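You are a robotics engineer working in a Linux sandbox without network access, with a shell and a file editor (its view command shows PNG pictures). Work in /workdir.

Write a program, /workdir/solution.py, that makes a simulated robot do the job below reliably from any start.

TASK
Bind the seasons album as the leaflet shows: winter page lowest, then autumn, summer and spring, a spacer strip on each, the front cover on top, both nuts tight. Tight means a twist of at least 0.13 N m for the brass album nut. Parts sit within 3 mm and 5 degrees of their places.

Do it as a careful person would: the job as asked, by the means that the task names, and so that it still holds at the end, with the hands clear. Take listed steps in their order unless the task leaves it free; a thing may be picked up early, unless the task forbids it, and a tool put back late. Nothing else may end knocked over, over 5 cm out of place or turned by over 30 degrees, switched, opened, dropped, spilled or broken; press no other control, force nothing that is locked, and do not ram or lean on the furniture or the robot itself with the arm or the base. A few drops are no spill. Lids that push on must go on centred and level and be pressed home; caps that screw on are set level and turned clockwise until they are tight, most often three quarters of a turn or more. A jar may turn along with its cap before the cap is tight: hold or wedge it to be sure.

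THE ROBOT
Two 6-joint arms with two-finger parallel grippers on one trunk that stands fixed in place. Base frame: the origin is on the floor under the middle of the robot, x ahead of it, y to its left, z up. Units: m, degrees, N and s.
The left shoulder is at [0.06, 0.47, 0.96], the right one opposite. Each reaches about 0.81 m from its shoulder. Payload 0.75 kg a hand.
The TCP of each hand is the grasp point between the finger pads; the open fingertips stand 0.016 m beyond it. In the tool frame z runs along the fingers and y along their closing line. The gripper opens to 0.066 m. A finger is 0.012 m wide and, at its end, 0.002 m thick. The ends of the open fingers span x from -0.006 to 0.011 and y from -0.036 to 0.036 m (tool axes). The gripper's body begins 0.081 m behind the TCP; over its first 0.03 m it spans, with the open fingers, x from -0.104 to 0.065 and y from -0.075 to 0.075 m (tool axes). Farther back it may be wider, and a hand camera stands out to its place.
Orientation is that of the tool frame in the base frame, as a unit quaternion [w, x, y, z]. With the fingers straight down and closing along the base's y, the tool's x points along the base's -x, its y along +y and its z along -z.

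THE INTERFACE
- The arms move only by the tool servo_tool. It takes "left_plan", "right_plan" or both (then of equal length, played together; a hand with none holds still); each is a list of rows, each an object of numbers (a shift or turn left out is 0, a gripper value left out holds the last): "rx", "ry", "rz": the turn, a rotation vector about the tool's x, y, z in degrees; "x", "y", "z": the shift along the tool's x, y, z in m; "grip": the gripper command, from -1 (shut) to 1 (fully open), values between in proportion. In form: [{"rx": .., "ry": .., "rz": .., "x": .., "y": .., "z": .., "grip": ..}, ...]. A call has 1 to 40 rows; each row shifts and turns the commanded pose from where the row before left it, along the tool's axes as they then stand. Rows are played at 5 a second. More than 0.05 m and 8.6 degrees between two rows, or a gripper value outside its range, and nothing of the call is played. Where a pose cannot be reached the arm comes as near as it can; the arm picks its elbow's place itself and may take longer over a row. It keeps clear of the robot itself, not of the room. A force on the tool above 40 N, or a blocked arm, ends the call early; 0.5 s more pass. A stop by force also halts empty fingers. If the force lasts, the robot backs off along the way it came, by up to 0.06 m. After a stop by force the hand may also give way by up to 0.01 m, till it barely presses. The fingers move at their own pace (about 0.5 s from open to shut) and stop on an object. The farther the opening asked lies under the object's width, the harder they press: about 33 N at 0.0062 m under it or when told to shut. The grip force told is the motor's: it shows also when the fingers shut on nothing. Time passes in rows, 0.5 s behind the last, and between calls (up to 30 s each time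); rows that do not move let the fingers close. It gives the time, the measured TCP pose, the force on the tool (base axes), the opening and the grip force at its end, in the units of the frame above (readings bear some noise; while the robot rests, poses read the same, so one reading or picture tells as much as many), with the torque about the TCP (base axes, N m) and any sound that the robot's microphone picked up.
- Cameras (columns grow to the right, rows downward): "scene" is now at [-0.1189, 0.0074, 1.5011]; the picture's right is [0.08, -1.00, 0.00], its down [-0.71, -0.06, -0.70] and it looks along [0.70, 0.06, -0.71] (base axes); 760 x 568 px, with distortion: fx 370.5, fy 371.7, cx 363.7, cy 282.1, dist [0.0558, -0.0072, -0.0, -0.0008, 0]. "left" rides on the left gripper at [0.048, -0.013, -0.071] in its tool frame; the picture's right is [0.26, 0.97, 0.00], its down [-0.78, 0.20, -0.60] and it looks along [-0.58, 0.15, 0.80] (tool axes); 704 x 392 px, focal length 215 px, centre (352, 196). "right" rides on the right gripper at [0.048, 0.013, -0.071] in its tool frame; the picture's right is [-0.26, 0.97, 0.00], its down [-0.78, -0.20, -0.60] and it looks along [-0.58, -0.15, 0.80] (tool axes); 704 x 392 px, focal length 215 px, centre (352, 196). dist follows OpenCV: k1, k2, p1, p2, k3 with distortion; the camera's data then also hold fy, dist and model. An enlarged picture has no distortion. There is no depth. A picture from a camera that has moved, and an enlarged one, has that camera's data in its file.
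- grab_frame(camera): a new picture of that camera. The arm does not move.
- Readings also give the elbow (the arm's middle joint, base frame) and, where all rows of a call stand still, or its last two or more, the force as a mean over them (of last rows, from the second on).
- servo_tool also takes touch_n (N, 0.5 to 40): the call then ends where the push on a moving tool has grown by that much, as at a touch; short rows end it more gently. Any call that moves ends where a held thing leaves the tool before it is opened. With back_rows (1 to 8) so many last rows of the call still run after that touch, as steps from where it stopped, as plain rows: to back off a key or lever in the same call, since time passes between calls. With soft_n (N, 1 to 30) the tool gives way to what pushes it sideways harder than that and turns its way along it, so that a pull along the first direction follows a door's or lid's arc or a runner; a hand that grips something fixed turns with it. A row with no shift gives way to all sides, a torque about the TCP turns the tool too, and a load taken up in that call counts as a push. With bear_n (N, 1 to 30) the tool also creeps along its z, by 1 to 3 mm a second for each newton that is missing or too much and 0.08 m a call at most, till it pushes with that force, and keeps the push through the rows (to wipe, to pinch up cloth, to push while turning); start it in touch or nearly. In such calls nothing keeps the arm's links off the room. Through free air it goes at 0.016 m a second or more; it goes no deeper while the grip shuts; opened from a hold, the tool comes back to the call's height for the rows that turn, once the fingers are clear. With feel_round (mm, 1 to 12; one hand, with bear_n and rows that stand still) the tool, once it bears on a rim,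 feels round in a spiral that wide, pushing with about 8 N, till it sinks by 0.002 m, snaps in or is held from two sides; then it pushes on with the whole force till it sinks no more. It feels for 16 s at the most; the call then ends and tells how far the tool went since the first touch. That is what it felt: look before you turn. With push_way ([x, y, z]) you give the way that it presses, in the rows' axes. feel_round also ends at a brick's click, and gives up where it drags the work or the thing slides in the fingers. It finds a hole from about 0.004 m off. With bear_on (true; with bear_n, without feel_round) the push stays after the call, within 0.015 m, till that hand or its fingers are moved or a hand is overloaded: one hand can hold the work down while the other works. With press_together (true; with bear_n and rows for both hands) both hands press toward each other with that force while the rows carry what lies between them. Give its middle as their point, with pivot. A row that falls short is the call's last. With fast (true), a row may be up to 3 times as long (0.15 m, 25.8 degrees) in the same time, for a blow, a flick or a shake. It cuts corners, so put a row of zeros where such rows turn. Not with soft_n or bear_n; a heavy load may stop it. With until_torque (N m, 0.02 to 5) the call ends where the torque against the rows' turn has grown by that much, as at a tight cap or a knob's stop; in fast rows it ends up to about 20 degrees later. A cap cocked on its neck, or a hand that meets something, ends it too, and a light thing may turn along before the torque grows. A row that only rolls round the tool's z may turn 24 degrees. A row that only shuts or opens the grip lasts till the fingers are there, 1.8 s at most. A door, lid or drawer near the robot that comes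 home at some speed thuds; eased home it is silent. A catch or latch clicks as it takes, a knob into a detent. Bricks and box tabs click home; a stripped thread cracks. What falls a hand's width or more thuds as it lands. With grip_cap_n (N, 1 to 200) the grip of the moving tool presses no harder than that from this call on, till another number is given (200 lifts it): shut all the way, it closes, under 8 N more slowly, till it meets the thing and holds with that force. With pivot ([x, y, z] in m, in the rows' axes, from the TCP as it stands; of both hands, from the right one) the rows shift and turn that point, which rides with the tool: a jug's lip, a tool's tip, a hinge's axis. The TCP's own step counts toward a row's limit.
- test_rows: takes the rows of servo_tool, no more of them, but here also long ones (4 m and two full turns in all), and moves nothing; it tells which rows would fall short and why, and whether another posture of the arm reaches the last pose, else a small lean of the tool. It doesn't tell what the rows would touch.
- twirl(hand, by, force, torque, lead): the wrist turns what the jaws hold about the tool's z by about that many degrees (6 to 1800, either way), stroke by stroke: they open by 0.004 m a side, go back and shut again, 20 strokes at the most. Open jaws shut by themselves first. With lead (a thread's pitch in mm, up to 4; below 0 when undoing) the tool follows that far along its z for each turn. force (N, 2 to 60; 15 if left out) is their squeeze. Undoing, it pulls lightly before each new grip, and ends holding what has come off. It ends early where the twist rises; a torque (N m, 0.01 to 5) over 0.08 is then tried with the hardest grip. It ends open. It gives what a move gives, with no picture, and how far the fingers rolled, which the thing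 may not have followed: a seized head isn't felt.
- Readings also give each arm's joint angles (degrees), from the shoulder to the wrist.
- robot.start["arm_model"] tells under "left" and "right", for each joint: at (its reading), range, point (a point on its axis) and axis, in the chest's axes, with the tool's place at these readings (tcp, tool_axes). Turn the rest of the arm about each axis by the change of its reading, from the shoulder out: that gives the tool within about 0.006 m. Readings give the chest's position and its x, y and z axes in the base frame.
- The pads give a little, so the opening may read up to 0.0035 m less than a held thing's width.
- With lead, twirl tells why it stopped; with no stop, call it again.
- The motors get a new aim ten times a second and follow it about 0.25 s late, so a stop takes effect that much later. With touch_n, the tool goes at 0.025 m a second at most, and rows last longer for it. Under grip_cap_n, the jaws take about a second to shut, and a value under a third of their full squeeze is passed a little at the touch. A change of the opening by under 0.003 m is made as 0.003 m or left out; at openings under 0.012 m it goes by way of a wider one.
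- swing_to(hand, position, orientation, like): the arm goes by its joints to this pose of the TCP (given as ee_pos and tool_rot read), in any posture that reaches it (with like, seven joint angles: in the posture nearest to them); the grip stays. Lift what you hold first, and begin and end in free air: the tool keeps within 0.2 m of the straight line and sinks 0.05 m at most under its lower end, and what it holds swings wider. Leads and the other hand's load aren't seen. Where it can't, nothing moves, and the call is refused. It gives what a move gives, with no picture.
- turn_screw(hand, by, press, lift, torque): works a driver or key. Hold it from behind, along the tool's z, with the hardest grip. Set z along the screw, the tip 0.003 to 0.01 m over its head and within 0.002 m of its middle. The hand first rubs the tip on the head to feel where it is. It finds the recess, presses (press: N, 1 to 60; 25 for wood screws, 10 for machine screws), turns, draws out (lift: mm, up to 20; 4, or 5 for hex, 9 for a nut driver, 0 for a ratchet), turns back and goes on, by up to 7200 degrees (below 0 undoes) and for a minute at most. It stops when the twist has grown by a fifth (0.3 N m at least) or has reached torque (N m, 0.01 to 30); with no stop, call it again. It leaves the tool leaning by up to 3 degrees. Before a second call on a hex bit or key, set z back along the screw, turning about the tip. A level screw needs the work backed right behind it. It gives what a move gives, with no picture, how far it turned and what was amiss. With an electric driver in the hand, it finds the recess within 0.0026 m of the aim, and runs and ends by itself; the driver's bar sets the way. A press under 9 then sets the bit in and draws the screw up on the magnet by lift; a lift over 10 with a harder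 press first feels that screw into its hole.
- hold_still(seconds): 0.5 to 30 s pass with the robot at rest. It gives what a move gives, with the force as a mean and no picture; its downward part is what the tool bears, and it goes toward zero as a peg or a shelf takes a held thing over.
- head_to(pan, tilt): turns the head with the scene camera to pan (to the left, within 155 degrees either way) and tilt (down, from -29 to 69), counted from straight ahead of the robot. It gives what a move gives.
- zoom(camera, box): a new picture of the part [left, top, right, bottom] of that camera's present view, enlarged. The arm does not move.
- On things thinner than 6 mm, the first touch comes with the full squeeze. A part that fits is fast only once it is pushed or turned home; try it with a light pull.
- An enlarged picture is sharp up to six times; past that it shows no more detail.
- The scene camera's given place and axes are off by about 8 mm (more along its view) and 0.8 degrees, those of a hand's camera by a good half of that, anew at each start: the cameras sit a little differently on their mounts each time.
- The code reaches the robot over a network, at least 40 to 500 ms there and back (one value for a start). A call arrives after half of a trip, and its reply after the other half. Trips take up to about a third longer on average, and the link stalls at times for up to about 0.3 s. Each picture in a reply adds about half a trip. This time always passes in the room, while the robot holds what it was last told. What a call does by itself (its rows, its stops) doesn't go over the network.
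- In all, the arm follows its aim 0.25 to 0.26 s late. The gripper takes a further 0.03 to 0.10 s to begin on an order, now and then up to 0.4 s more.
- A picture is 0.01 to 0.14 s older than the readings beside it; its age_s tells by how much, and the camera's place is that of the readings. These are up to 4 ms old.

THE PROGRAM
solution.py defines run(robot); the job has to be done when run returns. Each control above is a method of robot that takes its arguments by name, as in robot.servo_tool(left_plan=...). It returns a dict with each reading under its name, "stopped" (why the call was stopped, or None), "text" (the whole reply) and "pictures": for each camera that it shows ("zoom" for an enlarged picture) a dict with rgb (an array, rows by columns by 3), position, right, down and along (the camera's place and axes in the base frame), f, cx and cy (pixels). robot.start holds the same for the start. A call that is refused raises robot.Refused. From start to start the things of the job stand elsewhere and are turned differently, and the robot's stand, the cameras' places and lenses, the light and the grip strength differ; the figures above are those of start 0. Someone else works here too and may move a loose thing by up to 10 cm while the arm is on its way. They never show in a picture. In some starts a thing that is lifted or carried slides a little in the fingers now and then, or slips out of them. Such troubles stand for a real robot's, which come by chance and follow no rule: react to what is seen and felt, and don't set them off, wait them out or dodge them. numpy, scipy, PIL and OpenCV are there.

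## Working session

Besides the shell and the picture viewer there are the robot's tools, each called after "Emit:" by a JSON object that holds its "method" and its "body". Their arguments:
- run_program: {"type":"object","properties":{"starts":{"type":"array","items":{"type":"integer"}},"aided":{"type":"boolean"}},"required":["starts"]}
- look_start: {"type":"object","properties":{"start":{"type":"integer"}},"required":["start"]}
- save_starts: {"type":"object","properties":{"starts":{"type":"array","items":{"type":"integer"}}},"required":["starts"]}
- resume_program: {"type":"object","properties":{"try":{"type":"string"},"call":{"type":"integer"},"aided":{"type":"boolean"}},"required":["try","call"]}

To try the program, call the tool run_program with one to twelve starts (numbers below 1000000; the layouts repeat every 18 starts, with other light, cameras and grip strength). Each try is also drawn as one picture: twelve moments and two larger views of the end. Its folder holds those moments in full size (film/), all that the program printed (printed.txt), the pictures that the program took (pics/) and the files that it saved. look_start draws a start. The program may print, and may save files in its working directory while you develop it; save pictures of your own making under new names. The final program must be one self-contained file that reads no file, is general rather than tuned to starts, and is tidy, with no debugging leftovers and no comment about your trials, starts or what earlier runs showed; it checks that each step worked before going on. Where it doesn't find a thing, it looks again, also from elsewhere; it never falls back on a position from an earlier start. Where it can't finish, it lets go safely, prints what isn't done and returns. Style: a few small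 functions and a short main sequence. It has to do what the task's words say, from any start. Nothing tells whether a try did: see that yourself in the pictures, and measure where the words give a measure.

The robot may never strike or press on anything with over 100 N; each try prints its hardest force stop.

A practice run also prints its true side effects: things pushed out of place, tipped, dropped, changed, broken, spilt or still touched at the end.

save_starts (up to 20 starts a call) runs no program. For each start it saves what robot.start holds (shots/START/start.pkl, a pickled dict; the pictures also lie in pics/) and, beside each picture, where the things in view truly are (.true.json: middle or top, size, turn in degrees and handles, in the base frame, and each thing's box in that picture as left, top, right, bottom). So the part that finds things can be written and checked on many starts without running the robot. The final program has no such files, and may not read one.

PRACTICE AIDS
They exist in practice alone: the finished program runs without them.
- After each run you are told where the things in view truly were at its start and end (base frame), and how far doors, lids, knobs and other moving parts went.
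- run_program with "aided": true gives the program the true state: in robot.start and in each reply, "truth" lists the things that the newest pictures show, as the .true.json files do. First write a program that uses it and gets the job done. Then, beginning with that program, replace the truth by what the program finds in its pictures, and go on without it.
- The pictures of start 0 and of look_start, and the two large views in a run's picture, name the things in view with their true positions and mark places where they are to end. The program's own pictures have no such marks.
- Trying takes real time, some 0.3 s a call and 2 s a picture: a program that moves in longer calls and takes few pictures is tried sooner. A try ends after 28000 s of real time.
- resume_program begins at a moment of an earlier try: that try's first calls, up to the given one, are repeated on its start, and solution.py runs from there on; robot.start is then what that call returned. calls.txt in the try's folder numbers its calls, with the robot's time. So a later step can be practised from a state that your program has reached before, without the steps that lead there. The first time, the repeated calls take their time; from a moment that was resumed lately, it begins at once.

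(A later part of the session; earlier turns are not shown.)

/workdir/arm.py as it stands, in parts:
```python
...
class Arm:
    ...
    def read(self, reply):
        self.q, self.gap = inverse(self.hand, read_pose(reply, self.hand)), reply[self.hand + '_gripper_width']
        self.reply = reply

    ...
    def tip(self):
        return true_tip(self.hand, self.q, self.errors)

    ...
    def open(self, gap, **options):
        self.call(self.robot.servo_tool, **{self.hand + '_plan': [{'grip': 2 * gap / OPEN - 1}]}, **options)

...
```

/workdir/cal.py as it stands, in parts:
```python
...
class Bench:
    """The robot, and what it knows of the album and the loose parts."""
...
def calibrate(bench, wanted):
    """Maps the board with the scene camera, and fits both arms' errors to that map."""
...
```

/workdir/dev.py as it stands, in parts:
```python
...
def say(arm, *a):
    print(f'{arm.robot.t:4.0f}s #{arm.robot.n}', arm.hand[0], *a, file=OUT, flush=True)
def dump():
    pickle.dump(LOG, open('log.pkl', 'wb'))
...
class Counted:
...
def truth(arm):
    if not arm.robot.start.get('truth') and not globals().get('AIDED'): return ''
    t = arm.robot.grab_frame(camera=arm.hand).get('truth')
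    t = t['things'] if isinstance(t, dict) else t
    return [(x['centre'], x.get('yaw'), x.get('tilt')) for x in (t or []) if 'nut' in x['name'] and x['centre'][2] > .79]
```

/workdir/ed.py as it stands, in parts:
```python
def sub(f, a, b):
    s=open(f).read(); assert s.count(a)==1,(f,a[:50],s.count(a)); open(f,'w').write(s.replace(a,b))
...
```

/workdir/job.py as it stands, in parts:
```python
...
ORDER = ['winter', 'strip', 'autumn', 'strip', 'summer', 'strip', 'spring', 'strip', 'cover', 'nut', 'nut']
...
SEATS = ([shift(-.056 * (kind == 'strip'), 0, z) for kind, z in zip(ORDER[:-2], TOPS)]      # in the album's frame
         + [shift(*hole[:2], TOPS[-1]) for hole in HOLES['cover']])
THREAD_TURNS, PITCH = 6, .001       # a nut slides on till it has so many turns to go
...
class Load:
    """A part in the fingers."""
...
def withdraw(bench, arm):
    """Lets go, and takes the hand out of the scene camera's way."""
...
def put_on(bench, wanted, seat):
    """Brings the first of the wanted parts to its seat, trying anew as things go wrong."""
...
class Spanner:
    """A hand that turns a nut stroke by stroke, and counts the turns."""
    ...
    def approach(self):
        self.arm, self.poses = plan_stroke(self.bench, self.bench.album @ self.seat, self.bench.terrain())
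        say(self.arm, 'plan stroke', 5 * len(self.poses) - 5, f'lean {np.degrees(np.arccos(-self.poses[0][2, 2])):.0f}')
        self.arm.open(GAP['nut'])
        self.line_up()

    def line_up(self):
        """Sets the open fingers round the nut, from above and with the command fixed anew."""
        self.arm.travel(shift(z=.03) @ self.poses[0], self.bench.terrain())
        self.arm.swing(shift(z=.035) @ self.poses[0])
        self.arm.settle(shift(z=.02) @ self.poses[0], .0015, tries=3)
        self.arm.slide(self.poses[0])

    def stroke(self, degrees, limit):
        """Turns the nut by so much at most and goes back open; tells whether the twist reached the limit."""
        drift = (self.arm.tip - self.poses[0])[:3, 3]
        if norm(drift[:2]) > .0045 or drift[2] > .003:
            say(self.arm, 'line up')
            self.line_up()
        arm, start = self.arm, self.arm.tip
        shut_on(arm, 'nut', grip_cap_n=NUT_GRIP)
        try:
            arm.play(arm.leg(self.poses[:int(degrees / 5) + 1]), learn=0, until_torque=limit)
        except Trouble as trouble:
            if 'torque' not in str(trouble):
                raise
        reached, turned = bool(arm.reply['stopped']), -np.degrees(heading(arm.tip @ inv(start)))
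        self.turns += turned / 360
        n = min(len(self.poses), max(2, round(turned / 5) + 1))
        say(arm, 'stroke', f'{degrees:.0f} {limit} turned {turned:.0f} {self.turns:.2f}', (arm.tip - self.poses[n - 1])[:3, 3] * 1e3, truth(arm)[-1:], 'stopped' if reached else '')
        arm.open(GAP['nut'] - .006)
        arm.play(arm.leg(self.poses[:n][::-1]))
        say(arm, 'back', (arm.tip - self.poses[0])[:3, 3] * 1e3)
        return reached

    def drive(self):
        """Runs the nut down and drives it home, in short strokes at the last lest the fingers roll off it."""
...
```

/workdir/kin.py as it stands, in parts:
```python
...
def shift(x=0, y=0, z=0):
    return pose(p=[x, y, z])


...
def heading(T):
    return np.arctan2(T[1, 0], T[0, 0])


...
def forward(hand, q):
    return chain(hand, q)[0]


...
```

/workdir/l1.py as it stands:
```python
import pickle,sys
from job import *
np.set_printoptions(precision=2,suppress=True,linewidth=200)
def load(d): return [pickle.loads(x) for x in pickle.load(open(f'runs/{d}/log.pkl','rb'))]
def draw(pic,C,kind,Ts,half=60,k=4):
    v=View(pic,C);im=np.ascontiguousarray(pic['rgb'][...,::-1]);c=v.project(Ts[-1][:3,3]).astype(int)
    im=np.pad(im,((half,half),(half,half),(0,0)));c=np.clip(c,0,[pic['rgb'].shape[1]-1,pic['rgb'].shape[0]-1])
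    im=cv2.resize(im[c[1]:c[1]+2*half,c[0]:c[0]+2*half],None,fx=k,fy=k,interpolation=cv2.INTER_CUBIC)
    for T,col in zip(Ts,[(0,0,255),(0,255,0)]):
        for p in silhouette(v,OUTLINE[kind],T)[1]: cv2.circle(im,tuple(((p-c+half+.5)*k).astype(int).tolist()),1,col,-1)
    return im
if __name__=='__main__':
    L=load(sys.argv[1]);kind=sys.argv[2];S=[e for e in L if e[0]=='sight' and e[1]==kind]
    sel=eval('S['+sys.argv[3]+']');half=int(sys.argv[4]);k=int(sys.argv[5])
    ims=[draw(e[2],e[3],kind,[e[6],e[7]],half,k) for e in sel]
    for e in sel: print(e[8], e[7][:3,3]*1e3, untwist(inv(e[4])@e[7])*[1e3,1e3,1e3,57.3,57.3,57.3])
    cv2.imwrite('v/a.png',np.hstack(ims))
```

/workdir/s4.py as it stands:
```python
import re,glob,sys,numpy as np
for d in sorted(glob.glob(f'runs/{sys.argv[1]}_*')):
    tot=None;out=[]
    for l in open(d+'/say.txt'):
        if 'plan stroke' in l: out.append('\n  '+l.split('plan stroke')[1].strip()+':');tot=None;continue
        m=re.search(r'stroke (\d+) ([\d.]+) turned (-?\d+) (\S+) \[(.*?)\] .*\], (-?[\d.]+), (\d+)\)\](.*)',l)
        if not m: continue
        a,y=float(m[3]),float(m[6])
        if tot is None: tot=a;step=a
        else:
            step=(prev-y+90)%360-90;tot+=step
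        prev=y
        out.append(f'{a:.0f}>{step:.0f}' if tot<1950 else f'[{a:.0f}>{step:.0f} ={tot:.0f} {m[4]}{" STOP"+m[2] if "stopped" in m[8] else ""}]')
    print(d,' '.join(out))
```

```bash
cd /workdir && cat > s7.py <<'EOF'
import sys,glob,re
from l1 import *
for d in sorted(glob.glob(f'runs/{sys.argv[1]}_*')):
    L=[e for e in load(d[5:]) if e[0]=='play']
    out=[]
    for a,b in zip(L,L[1:]):
        Ta,Tb=forward(a[1],a[2][0]),forward(a[1],a[2][-1]);turn=-np.degrees(heading(Tb@inv(Ta)))
        back=-np.degrees(heading(forward(b[1],b[2][-1])@inv(forward(b[1],b[2][0]))))
        if a[1]==b[1] and not a[6] and not b[6] and turn>20 and back<-20 and norm((Ta-Tb)[:3,3])<.02 and abs(Ta[2,3]-Tb[2,3])<.003:
            lean=np.degrees(np.arccos(-Ta[2,2]))
            out.append((lean,turn,-np.degrees((a[3]-a[4])[5]-(b[3]-b[4])[5])))
    s='';prev=None;free=[]
    for lean,turn,dd in out:
        if turn>35:
            if prev=='short' or prev is None: s+=f'\n  lean {lean:.0f}: ';free=[]
            free.append(dd);prev='long'
        else:
            if prev=='long': s+=f'free {np.mean(free):.2f}±{np.std(free):.2f} |'
            s+=f' {dd:.2f}';prev='short'
    print(d[5:],s)
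EOF
python3 s7.py 036; python3 s7.py 038
```

```text
036_start107  -1.07 -0.90 -1.21 -1.25 -1.45 -1.40
  lean 3: free -0.78±0.24 | -0.50 -0.36 -0.71 -1.21 -1.21
036_start115 
  lean 7: free -1.09±0.00 | -0.98 -0.47 -1.14 -1.50 -0.89 -1.42
  lean 3: free -0.82±0.31 | -1.16 -0.99 -0.69 -0.56 -1.21 -0.57 -0.72
036_start149 
  lean 11: free -0.87±0.21 | -0.90 -1.20 -1.54 -1.50 -0.97
  lean 2: free -0.85±0.25 | -0.88 -1.09 -1.04 -0.87 -1.11
036_start159 
  lean 29: free -0.82±0.00 | -0.48 -0.98 -2.33 -0.62 -2.21
  lean 15: free -0.96±0.16 | -1.10 -1.19 -1.12 -1.20 -1.88
036_start160  -0.79 -0.56 -0.66 -0.96 -1.27 -1.63
036_start161  -1.09 -0.70 -1.48
  lean 3: free -0.91±0.22 | -0.75 -0.83 -1.11 -1.05
036_start162 
  lean 41: free -0.85±0.39 | -0.08 -1.19 -2.09 -0.39 -0.77
  lean 28: free -0.57±0.31 | -0.95 -0.22 -0.48 -0.76
036_start163  -1.09 -1.86 -1.01 -1.29 -0.97 -1.07 -1.05 -0.80 -0.72 -1.17 -0.86 -1.01 -1.19
036_start164 
  lean 14: free -0.61±0.22 | -0.52 -0.82 -1.04 -1.08 -0.62 -0.84
  lean 3: free -0.84±0.29 | -0.98 -1.02 -1.07 -0.86 -0.66 -0.87
036_start165  -0.83 -0.62 -1.50 -0.48 -1.13 -0.79 -0.41 -0.87 -1.39 -0.80
036_start166  -0.78 -0.36 -1.43 -1.83 -2.86 -1.11 0.01 -1.61 -1.40 -0.65 -0.10 -2.38 -1.24
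036_start167 
  lean 11: free -0.93±0.26 | -1.38 -1.20 -1.27 -1.10 -1.06 -1.45
  lean 2: free -0.52±0.21 | -0.84 -1.38 -1.23 -0.86 -0.88 -1.12 -1.09
038_start162 
  lean 41: free -0.94±0.53 | -1.24 -1.40 -0.07 -1.24 -1.35 0.03
038_start165  -0.31 -0.68
038_start166  -1.11 -1.65 -1.52 -1.51 -0.69 -1.56 -0.65 -1.42 -1.52
```

```bash
cd /workdir && cat > exp4.py <<'EOF'
AIDED = True
Load.sight_goal = lambda self, view, goal: goal
def run(robot):
    robot = Counted(robot)
    bench = Bench(robot)
    try:
        calibrate(bench, ORDER)
        seat = SEATS[10]
        put_on(bench, ['nut', 'nut'] + ORDER[:9], shift(z=THREAD_TURNS * PITCH) @ seat)
        sp = Spanner(bench, seat)
        sp.approach()
        say(sp.arm, 'DRIVEN', sp.drive(), truth(sp.arm)[-1:])
        global NUT_GRIP
        for NUT_GRIP in (26, 200):
            say(sp.arm, 'CAP', NUT_GRIP)
            for limit in (.13, .13, .16, .16, .2, .2, .25, .3):
                sp.stroke(30, limit)
        for torque in (.13, .2):
            sp.line_up()
            r = robot.twirl(hand=sp.arm.hand, by=30, torque=torque, lead=1)
            sp.arm.read(r); sp.arm.aim = sp.arm.q
            say(sp.arm, 'TWIRL', torque, r['text'][:420].replace('\n', ' '), truth(sp.arm)[-1:])
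        withdraw(bench, sp.arm)
    except Trouble as trouble:
        print(f"Not finished, as {trouble}.")
    finally:
        dump()
EOF
./mk.sh kin.py dev.py vis.py arm.py cal.py plan.py job.py exp4.py
```

```text
1364 solution.py
```

Emit:
{"method": "run_program", "body": {"starts": [115,167,164], "aided": true}}

```text
start 115: the program ran to its end; ended at 880 s after 494 calls; force stops 2, the hardest at 55 N; side effects: none; picture: runs/039_start115/film.png
truly, at the start (base frame, m): winter page middle [0.344, 0.385, 0.763], turned -90.0 degrees; spacer strip middle [0.456, -0.085, 0.753], turned -90.0 degrees; autumn page middle [0.456, 0.22, 0.763], turned -90.0 degrees; spacer strip middle [0.456, -0.131, 0.753], turned -94.0 degrees; summer page middle [0.456, 0.385, 0.763], turned -90.0 degrees; spacer strip middle [0.456, -0.195, 0.753], turned -90.0 degrees; spring page middle [0.344, -0.12, 0.763], turned -90.0 degrees; spacer strip middle [0.456, -0.25, 0.753], turned -90.0 degrees; album front cover middle [0.344, 0.22, 0.764], turned -90.0 degrees; brass album nut middle [0.354, -0.24, 0.754], turned -90.0 degrees; brass album nut middle [0.354, -0.3, 0.754], turned -90.0 degrees; album board middle [0.396, 0.05, 0.748], turned -90.0 degrees; album back cover middle [0.456, 0.05, 0.782], turned -90.0 degrees; album leaflet middle [0.624, 0.11, 0.876], turned -90.0 degrees; word stamp middle [0.57, -0.18, 0.777], turned -90.0 degrees; craft mat middle [0.62, 0.07, 0.741], turned -90.0 degrees
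truly, at the end (base frame, m): winter page middle [0.344, 0.385, 0.763], turned -90.0 degrees; spacer strip middle [0.456, -0.086, 0.753], turned -90.0 degrees; autumn page middle [0.456, 0.219, 0.763], turned -90.0 degrees; spacer strip middle [0.456, -0.132, 0.753], turned -94.0 degrees; summer page middle [0.456, 0.384, 0.763], turned -90.0 degrees; spacer strip middle [0.456, -0.196, 0.753], turned -90.0 degrees; spring page middle [0.344, -0.12, 0.763], turned -90.0 degrees; spacer strip middle [0.456, -0.25, 0.753], turned -90.0 degrees; album front cover middle [0.344, 0.22, 0.764], turned -90.0 degrees; brass album nut middle [0.395, 0.07, 0.818], turned 123.0 degrees; brass album nut middle [0.428, 0.11, 0.756], turned -38.0 degrees; half-made scrapbook page middle [0.39, -0.645, 0.74], its own corners [[0.306, -0.58, 0.74], [0.324, -0.729, 0.74], [0.473, -0.71, 0.74], [0.455, -0.562, 0.74]], 100% lying open; chipboard tag middle [0.544, -0.42, 0.8], turned -90.0 degrees; flat card middle [0.559, -0.59, 0.8], turned 0.0 degrees; chipboard tag middle [0.566, -0.42, 0.8], turned -90.0 degrees; flat card middle [0.581, -0.59, 0.8], turned 0.0 degrees
Once more, as the nut did not go over the posts.
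Once more, as the fingers missed the nut.
Once more, as the nut is not where it should be.
Once more, as the right arm was stopped (stopped in row 11 (right hand): the held thing left the tool; the commanded pose is now the measured one).
Once more, as the nut is not where it should be.
Once more, as the left arm was stopped (stopped in row 1 (left hand): the held thing left the tool; the commanded pose is now the measured one).
Once more, as the left arm was stopped (stopped in row 5 (left hand): the force on the tool passed its limit at 40 N (the readings are from after the stop); the commanded pose is now the measured one).
Once more, as the nut is not where it should be.
Once more, as the left arm was stopped (stopped in row 5 (left hand): the force on the tool passed its limit at 55 N (the readings are from after the stop); the commanded pose is now the measured one).
Once more, as the nut is not where it should be.
Not finished, as the nut could not be put on.

start 167: the program ran to its end; ended at 705 s after 289 calls; force stops 0; side effects: none; picture: runs/039_start167/film.png
truly, at the start (base frame, m): winter page middle [0.394, 0.485, 0.763], turned -90.0 degrees; spacer strip middle [0.506, 0.015, 0.753], turned -90.0 degrees; autumn page middle [0.506, 0.32, 0.763], turned -90.0 degrees; spacer strip middle [0.506, -0.04, 0.753], turned -90.0 degrees; summer page middle [0.506, 0.485, 0.763], turned -90.0 degrees; spacer strip middle [0.506, -0.095, 0.753], turned -90.0 degrees; spring page middle [0.394, -0.02, 0.763], turned -90.0 degrees; spacer strip middle [0.506, -0.15, 0.753], turned -90.0 degrees; album front cover middle [0.394, 0.32, 0.764], turned -90.0 degrees; brass album nut middle [0.404, -0.14, 0.754], turned -90.0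 degrees; brass album nut middle [0.407, -0.177, 0.754], turned -90.0 degrees; half-made scrapbook page middle [0.44, -0.545, 0.74], its own corners [[0.356, -0.48, 0.74], [0.374, -0.629, 0.74], [0.523, -0.611, 0.74], [0.505, -0.462, 0.74]], 100% lying open; flat card middle [0.609, -0.49, 0.8], turned 0.0 degrees; flat card middle [0.631, -0.49, 0.8], turned 0.0 degrees; flat card middle [0.647, -0.49, 0.8], turned 180.0 degrees; flat card middle [0.675, -0.49, 0.8], turned 0.0 degrees
truly, at the end (base frame, m): winter page middle [0.394, 0.485, 0.763], turned -90.0 degrees; spacer strip middle [0.506, 0.015, 0.753], turned -90.0 degrees; autumn page middle [0.506, 0.32, 0.763], turned -90.0 degrees; spacer strip middle [0.506, -0.04, 0.753], turned -90.0 degrees; summer page middle [0.506, 0.485, 0.763], turned -90.0 degrees; spacer strip middle [0.506, -0.095, 0.753], turned -90.0 degrees; spring page middle [0.394, -0.02, 0.763], turned -90.0 degrees; spacer strip middle [0.506, -0.15, 0.753], turned -90.0 degrees; album front cover middle [0.394, 0.32, 0.764], turned -90.0 degrees; brass album nut middle [0.476, 0.207, 0.81], turned -127.0 degrees; brass album nut middle [0.407, -0.177, 0.754], turned -90.0 degrees; half-made scrapbook page middle [0.44, -0.545, 0.74], its own corners [[0.356, -0.48, 0.74], [0.374, -0.629, 0.74], [0.523, -0.611, 0.74], [0.505, -0.462, 0.74]], 100% lying open; flat card middle [0.609, -0.49, 0.8], turned 0.0 degrees; flat card middle [0.631, -0.49, 0.8], turned 0.0 degrees; chipboard tag middle [0.594, -0.32, 0.8], turned -90.0 degrees; flat card middle [0.647, -0.49, 0.8], turned 180.0 degrees

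start 164: the program ran to its end; ended at 634 s after 292 calls; force stops 0; side effects: none; picture: runs/039_start164/film.png
truly, at the start (base frame, m): winter page middle [0.344, 0.335, 0.763], turned -90.0 degrees; spacer strip middle [0.456, -0.135, 0.753], turned -90.0 degrees; autumn page middle [0.456, 0.17, 0.763], turned -90.0 degrees; spacer strip middle [0.456, -0.19, 0.753], turned -90.0 degrees; summer page middle [0.456, 0.335, 0.763], turned -90.0 degrees; spacer strip middle [0.456, -0.245, 0.753], turned -90.0 degrees; spring page middle [0.344, -0.17, 0.763], turned -90.0 degrees; spacer strip middle [0.447, -0.319, 0.753], turned -45.0 degrees; album front cover middle [0.344, 0.17, 0.764], turned -90.0 degrees; brass album nut middle [0.354, -0.29, 0.754], turned -90.0 degrees; brass album nut middle [0.354, -0.35, 0.754], turned -90.0 degrees; album board middle [0.396, 0.0, 0.748], turned -90.0 degrees; album back cover middle [0.456, 0.0, 0.782], turned -90.0 degrees; ink pad middle [0.62, 0.42, 0.748], turned -90.0 degrees; album leaflet middle [0.624, 0.06, 0.876], turned -90.0 degrees; word stamp middle [0.57, -0.23, 0.777], turned -90.0 degrees
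truly, at the end (base frame, m): winter page middle [0.344, 0.335, 0.763], turned -90.0 degrees; spacer strip middle [0.456, -0.135, 0.753], turned -90.0 degrees; autumn page middle [0.456, 0.17, 0.763], turned -90.0 degrees; spacer strip middle [0.456, -0.19, 0.753], turned -90.0 degrees; summer page middle [0.456, 0.335, 0.763], turned -90.0 degrees; spacer strip middle [0.456, -0.245, 0.753], turned -90.0 degrees; spring page middle [0.344, -0.17, 0.763], turned -90.0 degrees; spacer strip middle [0.447, -0.319, 0.753], turned -45.0 degrees; album front cover middle [0.344, 0.17, 0.764], turned -90.0 degrees; brass album nut middle [0.426, 0.056, 0.81], turned -145.0 degrees; brass album nut middle [0.354, -0.35, 0.754], turned -90.0 degrees; chipboard tag middle [0.544, -0.47, 0.8], turned -90.0 degrees; chipboard tag middle [0.566, -0.47, 0.8], turned -90.0 degrees; card offcut middle [0.325, 0.69, 0.741], turned -125.0 degrees; glitter jar middle [0.42, 0.71, 0.768], turned -80.0 degrees; half-made scrapbook page middle [0.39, -0.695, 0.74], its own corners [[0.306, -0.63, 0.74], [0.324, -0.779, 0.74], [0.473, -0.76, 0.74], [0.455, -0.612, 0.74]], 100% lying open
```

```bash
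cd /workdir && for d in runs/039_start167 runs/039_start164; do echo $d; grep -E "stroke|DRIVEN|TROUBLE|line up|CAP|TWIRL" $d/say.txt | tail -32 | cut -c1-520 | sed -E 's/^ *[0-9]+s #[0-9]+ //; s/\[\(\[[^]]*\], /(/; s/ \[[-0-9. ]*\] / /' | tr '\n' ';' ; echo; done; grep -E "plan|TROUBLE|stage|gap|located|sight|seated" runs/039_start115/say.txt | head -70 | cut -c1-150
```

```text
runs/039_start167
l stroke 221 0.1 turned 170 5.66 (1.0, 0)] ;l stroke 51 0.1 turned 49 5.80 (-47.0, 0)] ;l stroke 30 0.1 turned 30 5.88 (-77.0, 0)] ;l stroke 30 0.1 turned 29 5.96 (-107.0, 0)] ;l stroke 30 0.1 turned 6 5.98 (-114.0, 0)] stopped;l stroke 30 0.2 turned 29 6.06 (-127.0, 0)] ;l stroke 30 0.2 turned 17 6.10 (-127.0, 1)] stopped;l stroke 30 0.1 turned 29 6.19 (-127.0, 1)] ;l stroke 30 0.1 turned 16 6.23 (-127.0, 1)] stopped;l stroke 30 0.2 turned 29 6.31 (-127.0, 1)] ;l stroke 30 0.2 turned 30 6.40 (-127.0, 1)] ;l DRIVEN True (-127.0, 0)];l CAP 26;l stroke 30 0.13 turned 15 6.44 (-126.0, 0)] stopped;l stroke 30 0.13 turned 23 6.50 (-127.0, 2)] stopped;l stroke 30 0.16 turned 30 6.58 (-127.0, 1)] ;l stroke 30 0.16 turned 18 6.63 (-127.0, 1)] stopped;l stroke 30 0.2 turned 29 6.71 (-127.0, 1)] ;l stroke 30 0.2 turned 29 6.79 (-127.0, 1)] ;l stroke 30 0.25 turned 30 6.88 (-127.0, 0)] ;l stroke 30 0.3 turned 29 6.96 (-127.0, 0)] ;l CAP 200;l stroke 30 0.13 turned 16 7.00 (-126.0, 0)] stopped;l stroke 30 0.13 turned 18 7.05 (-126.0, 1)] stopped;l stroke 30 0.16 turned 18 7.10 (-127.0, 0)] stopped;l stroke 30 0.16 turned 29 7.18 (-127.0, 0)] ;l stroke 30 0.2 turned 29 7.26 (-127.0, 0)] ;l stroke 30 0.2 turned 17 7.31 (-126.0, 0)] stopped;l stroke 30 0.25 turned 29 7.39 (-127.0, 1)] ;l stroke 30 0.3 turned 29 7.47 (-127.0, 1)] ;l TWIRL 0.13 t: 677.4 left_ee_pos: [0.476, 0.2033, 0.824] left_tool_rot: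 [0.018, -0.414, 0.91, -0.012] left_wrist_force: [4.3, -3.3, 0.8] left_mean force: [4.18, -2.64, 0.06] left_ft_torque: [0.11, 0.06, -0.06] left_gripper_width: 0.0342 left_gripper_force: 0.0 left_joint angles: [33.1, 35.8, 0.0, 83.1, -1.1, 58.9, 82.5] left_elbow: [0.248, 0.3479, 1.1682] right_ee_pos: [0.3012, -0.5002, 1.0418] right_tool_rot: [-0.008, 0.0, 1.0, (-127.0, 0)];l TWIRL 0.2 t: 695.2 left_ee_pos: [0.4763, 0.2026, 0.8244] left_tool_rot: [0.018, -0.166, 0.986, -0.008] left_wrist_force: [0.5, -0.7, 2.3] left_mean force: [0.99, -1.17, 2.08] left_ft_torque: [-0.01, -0.11, 0.06] left_gripper_width: 0.0333 left_gripper_force: 0.0 left_joint angles: [33.0, 35.9, 0.0, 82.7, -0.8, 59.3, 52.5] left_elbow: [0.248, 0.348, 1.1679] right_ee_pos: [0.3012, -0.5002, 1.0418] right_tool_rot: [-0.008, 0.0, 1 (-127.0, 0)];
runs/039_start164
l stroke 225 0.1 turned 170 5.65 (-1.0, 0)] ;l stroke 56 0.1 turned 54 5.80 (-56.0, 0)] ;l stroke 30 0.1 turned 30 5.88 (-86.0, 0)] ;l stroke 30 0.1 turned 29 5.96 (-115.0, 0)] ;l stroke 30 0.1 turned 30 6.04 (-129.0, 0)] ;l stroke 30 0.1 turned 14 6.08 (-140.0, 0)] stopped;l stroke 30 0.2 turned 29 6.16 (-141.0, 1)] ;l stroke 30 0.2 turned 30 6.24 (-141.0, 2)] ;l stroke 30 0.1 turned 10 6.27 (-140.0, 1)] stopped;l stroke 30 0.2 turned 30 6.36 (-141.0, 1)] ;l stroke 30 0.2 turned 29 6.44 (-141.0, 2)] ;l DRIVEN True (-141.0, 3)];l CAP 26;l stroke 30 0.13 turned 14 6.48 (-142.0, 3)] stopped;l stroke 30 0.13 turned 17 6.52 (-144.0, 3)] stopped;l stroke 30 0.16 turned 30 6.61 (-144.0, 3)] ;l stroke 30 0.16 turned 30 6.69 (-144.0, 3)] ;l stroke 30 0.2 turned 29 6.77 (-144.0, 3)] ;l stroke 30 0.2 turned 29 6.85 (-144.0, 4)] ;l stroke 30 0.25 turned 29 6.93 (-144.0, 4)] ;l stroke 30 0.3 turned 29 7.01 (-144.0, 4)] ;l CAP 200;l stroke 30 0.13 turned 13 7.05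 (-144.0, 4)] stopped;l stroke 30 0.13 turned 26 7.12 (-143.0, 4)] stopped;l stroke 30 0.16 turned 17 7.17 (-144.0, 3)] stopped;l stroke 30 0.16 turned 30 7.25 (-141.0, 3)] ;l stroke 30 0.2 turned 29 7.33 (-145.0, 3)] ;l stroke 30 0.2 turned 29 7.41 (-145.0, 3)] ;l stroke 30 0.25 turned 29 7.49 (-145.0, 3)] ;l stroke 30 0.3 turned 30 7.58 (-145.0, 3)] ;l TWIRL 0.13 t: 610.7 left_ee_pos: [0.4257, 0.0486, 0.8223] left_tool_rot: [0.008, 0.06, 0.998, -0.028] left_wrist_force: [6.6, -7.3, 0.0] left_mean force: [6.25, -7.16, 0.06] left_ft_torque: [0.06, 0.11, -0.1] left_gripper_width: 0.0337 left_gripper_force: 0.2 left_joint angles: [48.5, 48.0, 0.0, 60.4, 1.8, 68.7, 41.0] left_elbow: [0.2341, 0.2729, 1.116] right_ee_pos: [0.3037, -0.5086, 1.0444] right_tool_rot: [-0.011, -0.033, 0. (-143.0, 3)];l TWIRL 0.2 t: 624.9 left_ee_pos: [0.4252, 0.0512, 0.8236] left_tool_rot: [0.004, -0.051, 0.998, -0.023] left_wrist_force: [-3.6, 3.6, 2.0] left_mean force: [-3.92, 4.37, 2.11] left_ft_torque: [-0.08, -0.01, 0.11] left_gripper_width: 0.0344 left_gripper_force: 0.1 left_joint angles: [48.4, 48.0, 0.0, 60.2, 1.4, 69.6, 53.8] left_elbow: [0.2341, 0.2731, 1.117] right_ee_pos: [0.3037, -0.5086, 1.0444] right_tool_rot: [-0.011, -0.033 (-145.0, 3)];
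  54s #54 r plan nut 0.042 0.74 True [ 348.94 -240.24  757.02] tilt 0 yaw 90 30 lean 35 az 30
  78s #57 r sight nut 0.45 1.00 [ 0.88  1.17 -0.11  0.14 -0.81 -0.  ]
  78s #57 r located [ 0.42  0.79  0.26 -0.   -0.   11.94] 757.2815477869004
  87s #62 r gap 0.0204 32.2
  92s #64 r sight nut 0.52 0.83 [ 2.76  0.82 -4.02 -1.55  1.38  6.89]
 104s #70 r sight nut 0.49 0.83 [ 4.96  1.63 -2.26 -5.99  1.36 -0.07]
 104s #70 r stage -2 [1.99 2.11 5.39]
 111s #74 r sight nut 0.48 0.86 [ 4.52  1.52 -1.74  0.09  1.12  0.01]
 111s #74 r stage -2 [0.12 2.01 2.55]
 122s #80 r sight nut 0.56 0.83 [ 6.02  2.05 -2.29  1.3   1.91 -6.86]
 122s #80 r stage -2 [3.93 1.98 5.37]
 134s #86 r sight nut 0.51 0.86 [ 5.25  2.59 -3.06 -0.46  2.11  0.01]
 134s #86 r stage -2 [2.26 0.77 2.93]
 145s #92 r sight nut 0.56 0.83 [ 3.91  2.   -1.38 -0.16 -0.53 -0.  ]
 145s #92 r stage -2 [-0.46  1.61  2.24]
 157s #98 r sight nut 0.53 0.86 [ 6.44  2.85 -2.15  0.23  1.85 13.75]
 157s #98 r stage -2 [2.27 2.87 7.67]
 164s #102 r sight nut 0.58 0.86 [ 7.76  1.27 -2.18  0.28  2.87 -0.01]
 164s #102 r stage -2 [4.13 1.18 6.29]
 166s #104 r gap 0.0204 32.4
 180s #109 l TROUBLE the nut did not go over the posts
 180s #110 l seated nut 0.17 True [-1.07 -1.01 -0.   -0.   -0.   -0.  ]
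 180s #112 l plan nut 0.042 0.57 True [443.79  93.06 761.02] tilt 0 yaw -70 -90 lean 0 az 45
 196s #115 l sight nut 0.37 1.00 [-2.62 -3.91 11.54 -0.29 -0.34  0.  ]
 196s #115 l located [-0.01 -0.28  0.03 -0.    0.   18.27] 761.0459995739004
 205s #120 l gap 0.0012 32.3
 214s #124 l TROUBLE the fingers missed the nut
 214s #125 l seated nut 0.11 True [ 0.97  0.9   0.   -0.01  0.    0.  ]
 214s #127 l plan nut 0.042 0.50 True [450.31  88.16 761.02] tilt 0 yaw -103 -135 lean 10 az 90
 229s #130 l sight nut 0.31 1.00 [ 2.61 -1.56  1.05 -0.22  1.59 -0.  ]
 238s #134 l TROUBLE the nut is not where it should be
 238s #135 l seated nut 0.07 True [ 0.53  0.21 -0.    0.   -0.    0.  ]
 238s #137 r plan nut 0.042 0.75 True [ 349.   -300.32  757.02] tilt 0 yaw 89 30 lean 35 az 30
 253s #140 r sight nut 0.44 1.00 [ 0.97  1.44 -0.25  0.33 -0.72 -0.  ]
 253s #140 r located [ 0.45  1.    0.24 -0.   -0.   13.59] 757.253698910231
 262s #145 r gap 0.0204 31.7
 266s #147 r gap 0.0 24.8
 274s #151 l TROUBLE the right arm was stopped (stopped in row 11 (right hand): the held thing left the tool; the commanded pose is now the measured o
 274s #152 l seated nut 0.08 True [ 0.63  0.79  0.   -0.    0.    0.  ]
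 323s #200 r plan nut 0.042 0.56 True [ 400.41 -244.32  757.02] tilt 0 yaw 34 -30 lean 35 az 90
 359s #203 r sight nut 0.29 1.00 [ 0.03  0.12 -0.79 14.07 -0.13 -0.02]
 368s #207 l TROUBLE the nut is not where it should be
 368s #208 l seated nut 0.07 True [ 0.61  0.02 -0.   -0.   -0.    0.  ]
 416s #256 l plan nut 0.042 0.50 True [450.29  88.22 761.02] tilt 0 yaw 77 45 lean 10 az -90
 452s #259 l sight nut 0.38 1.00 [-3.34  4.73  7.46  0.92 -0.64 -0.  ]
 452s #259 l located [-3.24  5.15  8.05  0.13 -0.99 10.28] 769.066425698986
 473s #269 l TROUBLE the left arm was stopped (stopped in row 1 (left hand): the held thing left the tool; the commanded pose is now the measured one)
 473s #270 l seated nut 0.18 True [ 0.04 -0.19 -0.    0.    0.01  0.  ]
 522s #318 r plan nut 0.042 0.53 True [ 400.18 -244.14  757.02] tilt 0 yaw -117 -45 lean 35 az 105
 557s #321 r sight nut 0.45 1.00 [ 2.02 -1.22  6.14  2.67 -0.22 -0.03]
 557s #321 r located [ 1.46 -0.06  5.12  1.14 -2.61  9.56] 762.134177934224
 570s #328 r gap 0.0204 31.9
 576s #330 r sight nut 0.41 0.83 [-1.25  1.32 -1.56  9.26  1.12  0.08]
 588s #336 r sight nut 0.54 0.83 [  0.56 -21.37   7.08   1.34   4.86   0.05]
 588s #336 r stage -2 [ -7.4   -4.07 -13.59]
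 598s #341 l seated nut 0.16 True [ 0.14 -0.44  0.   -0.   -0.   -0.  ]
 598s #343 l plan nut 0.042 0.71 True [420.4  108.46 761.44] tilt 0 yaw 93 90 lean 0 az -135
 614s #346 l sight nut 0.56 1.00 [ 0.79 -0.84 -0.12  0.25 -1.26 -0.  ]
 614s #346 l located [ 0.68 -0.74 -0.06 -0.    0.   14.72] 761.3816284168813
 624s #351 l TROUBLE the left arm was stopped (stopped in row 5 (left hand): the force on the tool passed its limit at 40 N (the readings are from aft
 624s #352 l seated nut 0.13 True [ 1.12  0.22 -0.   -0.   -0.    0.  ]
 624s #354 l plan nut 0.042 0.74 True [420.37 108.4  761.42] tilt 0 yaw 92 30 lean 0 az -75
 640s #357 l sight nut 0.20 1.00 [-1.22 -1.19  1.07  0.15 -0.48 -0.  ]
 648s #361 l TROUBLE the nut is not where it should be
 648s #362 l seated nut 0.12 True [ 1.16 -0.02 -0.    0.    0.01 -0.  ]
 699s #410 l plan nut 0.042 0.74 True [420.5  108.42 761.28] tilt 0 yaw 93 60 lean 0 az -105
 735s #413 l sight nut 0.55 1.00 [-0.24 -1.25 -1.8  -1.   -0.79 -0.01]
 735s #413 l located [-0.15 -0.64 -0.05 -0.   -0.   18.94] 761.2376933757236
 745s #418 l TROUBLE the left arm was stopped (stopped in row 5 (left hand): the force on the tool passed its limit at 55 N (the readings are from aft
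 745s #419 l seated nut 0.11 True [ 2.07  0.62  0.   -0.   -0.    0.  ]
```

```bash
cd /workdir && for d in runs/039_start167 runs/039_start164; do grep -E " gap |CAP" $d/say.txt | tail -19 | awk '{printf "%s/%s ", $5,$6}'; echo; done; sed -n 100,110p runs/039_start115/calls.txt; python3 - <<'EOF'
from l1 import *
L=load('039_start115');n=0
for i,e in enumerate(L):
    if e[0]=='sight': n+=1
    if n in (9,) :
        if e[0]=='play': print(e[1],forward(e[1],e[2][0])[:3,3]*1e3,forward(e[1],e[2][-1])[:3,3]*1e3,forward(e[1],e[4])[:3,3]*1e3,len(e[2]))
        else: print(e[0])
EOF
python3 l1.py 039_start115 nut 1:9:1 50 2 | tail -3
```

```text
0.0209/25.4 26/ 0.0209/23.7 0.0209/26.0 0.0209/24.8 0.0209/24.6 0.0209/25.1 0.0209/25.1 0.0209/25.1 0.0209/25.1 200/ 0.0207/28.7 0.0207/29.0 0.0207/29.1 0.0209/28.8 0.0207/28.8 0.0207/28.5 0.0207/28.8 0.0207/29.1 
0.0209/24.9 26/ 0.0211/25.3 0.0211/24.6 0.0211/25.5 0.0211/24.6 0.0211/25.3 0.0211/24.9 0.0211/24.9 0.0209/24.7 200/ 0.0211/24.7 0.0211/24.9 0.0211/24.9 0.0211/25.4 0.0211/25.2 0.0212/25.4 0.0211/25.3 0.0211/24.5 
100 160.7 s servo_tool
101 163.8 s servo_tool
102 163.9 s grab_frame
103 165.5 s servo_tool
104 166.2 s servo_tool
105 170.7 s servo_tool
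106 171.7 s servo_tool
107 173.3 s servo_tool
108 179.5 s servo_tool
109 180.3 s swing_to
110 180.4 s zoom
sight
right [422.9  101.7  842.12] [422.92 101.7  848.42] [422.6 101.  845. ] 4
right [346.87 110.21 808.59] [346.62 110.29 830.53] [346.4 108.6 825.3] 5
right [351.99 102.72 830.3 ] [ 307.13 -499.16 1047.48] [ 303.6 -494.5 1055.8] 28
survey
left [ 309.95  496.01 1041.21] [449.64  88.53 822.94] [449.   90.4 822.4] 22
0.5596550053948841 [423.43 109.07 819.98] [   0.36    0.1    -0.76   34.48 -132.4   -18.02]
0.5293729467086922 [427.85 116.45 824.66] [  -0.97   -0.34    1.64   18.55 -133.09  -10.59]
0.5824523070515496 [428.58 110.99 823.25] [  -1.32   -0.68    2.31   18.76 -130.29   -9.71]
```

View /workdir/v/a.png

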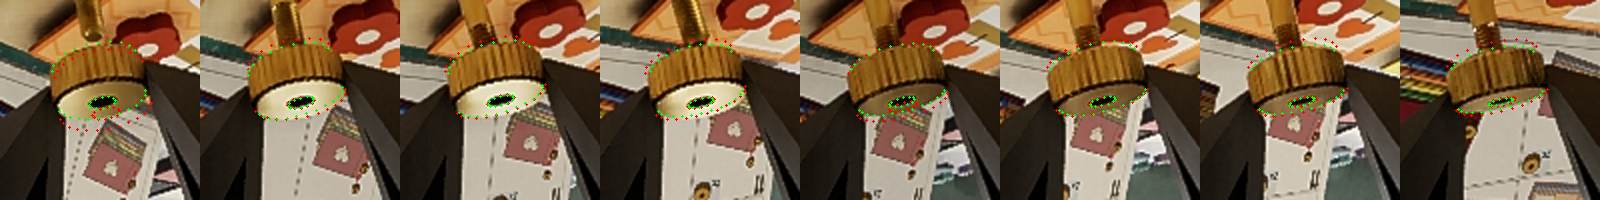

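```bash
cd /workdir && for r in 038 039; do python3 s4.py $r | sed -E 's/( [0-9]+>-?[0-9]+)+ \[/ ... [/g; s/ [0-9]\.[0-9][0-9]//g' | cut -c1-420; done; echo; for d in runs/036_* runs/032_* runs/026_*; do echo -n "$(grep ' gap ' $d/say.txt | head -3 | awk '{s+=$6} END{printf "%.0f", s/NR}') "; done; echo; for d in runs/026_*; do n=$(grep -c 'stroke.*\], ' $d/say.txt); [ $n -gt 0 ] && echo "$d $(grep ' gap ' $d/say.txt | head -1 | awk '{print $6}')" && grep -A12 "plan stroke" $d/say.txt | grep " stroke " | cut -c1-140 | head -5; done 2>/dev/null | head -40
```

```text
runs/038_start162 
  80 lean 41: ... [80>79 =1997] [79>80 =2077] [29>29 =2106] [30>30 =2136] [29>25 =2161 STOP0.1] [20>-1 =2160 STOP0.2] [30>1 =2161] [15>-1 =2160 STOP0.1] [19>0 =2160 STOP0.2] [30>1 =2161] [25>-1 =2160 STOP0.14] [17>0 =2160 STOP0.14] [20>0 =2160 STOP0.14] [29>1 =2161] [30>0 =2161]
runs/038_start165 
  80 lean 35: ... [80>80 =2000] [80>76 =2076] [30>31 =2107] [30>30 =2137]
runs/038_start166 
  60 lean 41: ... [60>60 =1978] [60>60 =2038] [55>55 =2093] [30>30 =2123] [27>28 =2151 STOP0.1] [29>6 =2157] [30>4 =2161] [9>0 =2161 STOP0.1] [30>0 =2161] [30>0 =2161] [29>0 =2161] [29>0 =2161] [29>0 =2161] [29>0 =2161]
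runs/039_start115 
runs/039_start164 
  170 lean 0: ... [170>165 =2028] [54>55 =2083] [30>30 =2113] [29>29 =2142] [30>14 =2156] [14>11 =2167 STOP0.1] [29>1 =2168] [30>0 =2168] [10>-1 =2167 STOP0.1] [30>1 =2168] [29>0 =2168] [14>1 =2169 STOP0.13] [17>2 =2171 STOP0.13] [30>0 =2171] [30>0 =2171] [29>0 =2171] [29>0 =2171] [29>0 =2171] [29>0 =2171] [13>0 =2171 STOP0.13] [26>-1 =2170 STOP0.13] [17>1 =2171 STOP0.16] [30>-3 =2168] [29>4 =2172] [29>0 =2172] [29>0
runs/039_start167 
  170 lean 0: ... [170>170 =2032] [49>48 =2080] [30>30 =2110] [29>30 =2140] [6>7 =2147 STOP0.1] [29>13 =2160] [17>0 =2160 STOP0.2] [29>0 =2160] [16>0 =2160 STOP0.1] [29>0 =2160] [30>0 =2160] [15>-1 =2159 STOP0.13] [23>1 =2160 STOP0.13] [30>0 =2160] [18>0 =2160 STOP0.16] [29>0 =2160] [29>0 =2160] [30>0 =2160] [29>0 =2160] [16>-1 =2159 STOP0.13] [18>0 =2159 STOP0.13] [18>1 =2160 STOP0.16] [29>0 =2160] [29>0 =2160] [17>

33 32 32 21 33 27 24 30 25 32 20 29 24 33 33 25 29 21 33 32 23 33 33 21 29 24 20 31 26 33 31 29 31 33 22 20 
runs/026_start16 33.0
1036s #535 l plan stroke 110 lean 28
1053s #542 l stroke 2088 0.1 turned 109 0.30 [-1.28  1.18 -2.42] [([0.536, 0.056, 0.815], 3.0, 0)] 
1067s #547 l stroke 1979 0.1 turned 110 0.61 [-0.64  0.35 -1.49] [([0.537, 0.056, 0.815], -108.0, 0)] 
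1078s #552 l stroke 1869 0.1 turned 110 0.91 [-0.23 -0.19 -0.87] [([0.537, 0.056, 0.815], 142.0, 0)] 
1090s #557 l stroke 1759 0.1 turned 110 1.22 [-0.7   0.57 -1.23] [([0.537, 0.056, 0.815], 35.0, 0)] 
runs/026_start2 30.8
1061s #524 l plan stroke 140 lean 14
1084s #533 l stroke 2088 0.1 turned 140 0.39 [-0.21  0.33 -1.07] [([0.485, 0.056, 0.815], 57.0, 0)] 
1100s #538 l stroke 1948 0.1 turned 140 0.78 [-1.05 -1.45 -1.24] [([0.486, 0.056, 0.815], -82.0, 0)] 
1116s #543 l stroke 1809 0.1 turned 140 1.16 [-0.57 -1.4   0.25] [([0.486, 0.056, 0.815], 139.0, 0)] 
1459s #694 l plan stroke 170 lean 0
runs/026_start8 22.2
1000s #530 l plan stroke 130 lean 20
1020s #537 l stroke 2088 0.1 turned 130 0.36 [-0.34 -0.8   0.86] [([0.486, 0.056, 0.815], 81.0, 0)] 
1034s #542 l stroke 1958 0.1 turned 130 0.72 [-0.46 -0.99 -1.04] [([0.486, 0.056, 0.815], -48.0, 0)] 
1049s #547 l stroke 1828 0.1 turned 130 1.08 [-0.46 -0.53 -1.27] [([0.486, 0.056, 0.815], 179.0, 0)] 
1065s #552 l stroke 1699 0.1 turned 129 1.44 [-0.11 -0.36 -1.55] [([0.486, 0.056, 0.814], 53.0, 0)] 
runs/026_start9 21.5
1033s #563 l plan stroke 170 lean 10
1053s #570 l stroke 2088 0.1 turned 170 0.47 [-0.72  0.25 -0.38] [([0.536, 0.156, 0.815], -161.0, 0)] 
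1072s #575 l stroke 1918 0.1 turned 170 0.94 [-0.48 -0.66 -0.99] [([0.536, 0.156, 0.815], 30.0, 0)] 
1089s #580 l stroke 1748 0.1 turned 169 1.41 [-0.12  0.2  -2.27] [([0.536, 0.156, 0.814], -136.0, 0)] 
1107s #585 l stroke 1579 0.1 turned 169 1.88 [-0.95  0.42 -2.  ] [([0.536, 0.156, 0.814], 54.0, 0)] 
```

```bash
cd /workdir && grep -il "crack" runs/*/printed.txt runs/*/say.txt 2>/dev/null | head; python3 - <<'EOF'
import glob,json
f=sorted(glob.glob('/workdir/runs/039_start167/pics/*.true.json'))
print(len(f))
if f:
    t=json.load(open(f[-1]));t=t['things'] if isinstance(t,dict) else t
    print([x for x in t if 'nut' in x['name']][:1])
EOF
python3 - <<'EOF'
import sys; sys.path.insert(0,'/workdir')
import os; os.chdir('/workdir')
from ed import *
sub('job.py', """        say(arm, 'stroke', f'{degrees:.0f} {limit} turned {turned:.0f} {self.turns:.2f}',""", """        say(arm, 'roll', f"{arm.tip[:3, 2] @ arm.reply[arm.hand + '_ft_torque']:.2f}", [l for l in arm.reply['text'].splitlines() if 'sound' in l or 'crack' in l])
        say(arm, 'stroke', f'{degrees:.0f} {limit} turned {turned:.0f} {self.turns:.2f}',""")
EOF
cat > exp5.py <<'EOF'
AIDED = True
_drive = Spanner.drive
def drive(self):
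    global NUT_GRIP
    ok = _drive(self)
    say(self.arm, 'DRIVEN', ok)
    for NUT_GRIP, limits in ((26, (.13, .13, .13, .16, .16, 1, 1, 1)), (200, (.13, .16, .2, .25, 1, 1, 1))):
        say(self.arm, 'CAP', NUT_GRIP)
        for limit in limits:
            self.stroke(30, limit)
    NUT_GRIP = 26
    return ok
Spanner.drive = drive
EOF
./mk.sh kin.py dev.py vis.py arm.py cal.py plan.py job.py exp5.py
```

```text
0
1351 solution.py
```

Emit:
{"method": "run_program", "body": {"starts": [9,107], "aided": true}}

```text
start 9: the program ran to its end; ended at 1824 s after 935 calls; force stops 0; side effects: none; picture: runs/040_start9/film.png
truly, at the start (base frame, m): winter page middle [0.394, 0.435, 0.763], turned -90.0 degrees; spacer strip middle [0.506, -0.035, 0.753], turned -90.0 degrees; autumn page middle [0.506, 0.27, 0.763], turned -90.0 degrees; spacer strip middle [0.506, -0.09, 0.753], turned -90.0 degrees; summer page middle [0.506, 0.435, 0.763], turned -90.0 degrees; spacer strip middle [0.506, -0.145, 0.753], turned -90.0 degrees; spring page middle [0.394, -0.07, 0.763], turned -90.0 degrees; spacer strip middle [0.512, -0.216, 0.753], turned -82.0 degrees; album front cover middle [0.394, 0.27, 0.764], turned -90.0 degrees; brass album nut middle [0.404, -0.19, 0.754], turned -90.0 degrees; brass album nut middle [0.42, -0.242, 0.754], turned -95.0 degrees; album board middle [0.446, 0.1, 0.748], turned -90.0 degrees; album back cover middle [0.506, 0.1, 0.782], turned -90.0 degrees; word stamp middle [0.62, -0.13, 0.777], turned -90.0 degrees; album leaflet middle [0.674, 0.16, 0.876], turned -90.0 degrees; word stamp middle [0.62, -0.23, 0.777], turned -90.0 degrees
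truly, at the end (base frame, m): winter page middle [0.506, 0.1, 0.759], turned -90.0 degrees; spacer strip middle [0.507, 0.156, 0.796], turned 90.0 degrees; autumn page middle [0.506, 0.1, 0.771], turned -90.0 degrees; spacer strip middle [0.506, 0.156, 0.784], turned 90.0 degrees; summer page middle [0.506, 0.1, 0.783], turned -90.0 degrees; spacer strip middle [0.507, 0.156, 0.772], turned -90.0 degrees; spring page middle [0.506, 0.101, 0.795], turned -90.0 degrees; spacer strip middle [0.507, 0.156, 0.76], turned -90.0 degrees; album front cover middle [0.506, 0.1, 0.808], turned -90.0 degrees; brass album nut middle [0.536, 0.156, 0.81], turned -32.0 degrees; brass album nut middle [0.476, 0.156, 0.81], turned -142.0 degrees; half-made scrapbook page middle [0.44, -0.595, 0.74], its own corners [[0.356, -0.53, 0.74], [0.374, -0.679, 0.74], [0.523, -0.661, 0.74], [0.505, -0.512, 0.74]], 100% lying open; flat card middle [0.609, -0.54, 0.8], turned 0.0 degrees; chipboard tag middle [0.594, -0.37, 0.8], turned -90.0 degrees; flat card middle [0.631, -0.54, 0.8], turned 0.0 degrees; chipboard tag middle [0.616, -0.37, 0.8], turned -90.0 degrees
The album is bound.

start 107: the program ran to its end; ended at 1929 s after 969 calls; force stops 0; side effects: none; picture: runs/040_start107/film.png
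truly, at the start (base frame, m): winter page middle [0.394, 0.435, 0.763], turned -90.0 degrees; spacer strip middle [0.506, -0.035, 0.753], turned -90.0 degrees; autumn page middle [0.506, 0.27, 0.763], turned -90.0 degrees; spacer strip middle [0.506, -0.09, 0.753], turned -90.0 degrees; summer page middle [0.506, 0.435, 0.763], turned -90.0 degrees; spacer strip middle [0.506, -0.145, 0.753], turned -90.0 degrees; spring page middle [0.394, -0.07, 0.763], turned -90.0 degrees; spacer strip middle [0.506, -0.2, 0.753], turned -90.0 degrees; album front cover middle [0.394, 0.27, 0.764], turned -90.0 degrees; brass album nut middle [0.404, -0.19, 0.754], turned -90.0 degrees; brass album nut middle [0.392, -0.259, 0.754], turned -179.0 degrees; album board middle [0.446, 0.1, 0.748], turned -90.0 degrees; album back cover middle [0.506, 0.1, 0.782], turned -90.0 degrees; word stamp middle [0.62, -0.13, 0.777], turned -90.0 degrees; album leaflet middle [0.674, 0.16, 0.876], turned -90.0 degrees; craft mat middle [0.67, 0.12, 0.741], turned -90.0 degrees
truly, at the end (base frame, m): winter page middle [0.506, 0.1, 0.759], turned -90.0 degrees; spacer strip middle [0.507, 0.156, 0.796], turned 90.0 degrees; autumn page middle [0.506, 0.1, 0.771], turned -90.0 degrees; spacer strip middle [0.506, 0.156, 0.784], turned 89.0 degrees; summer page middle [0.506, 0.1, 0.783], turned -91.0 degrees; spacer strip middle [0.507, 0.156, 0.772], turned -91.0 degrees; spring page middle [0.506, 0.1, 0.795], turned -91.0 degrees; spacer strip middle [0.506, 0.156, 0.76], turned -90.0 degrees; album front cover middle [0.506, 0.1, 0.808], turned -90.0 degrees; brass album nut middle [0.536, 0.156, 0.81], turned -40.0 degrees; brass album nut middle [0.476, 0.156, 0.81], turned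 -108.0 degrees; half-made scrapbook page middle [0.44, -0.595, 0.74], its own corners [[0.356, -0.53, 0.74], [0.374, -0.679, 0.74], [0.523, -0.661, 0.74], [0.505, -0.512, 0.74]], 100% lying open; flat card middle [0.609, -0.54, 0.8], turned 0.0 degrees; chipboard tag middle [0.594, -0.37, 0.8], turned -90.0 degrees; flat card middle [0.631, -0.54, 0.8], turned 0.0 degrees; chipboard tag middle [0.616, -0.37, 0.8], turned -90.0 degrees
The album is bound.
```

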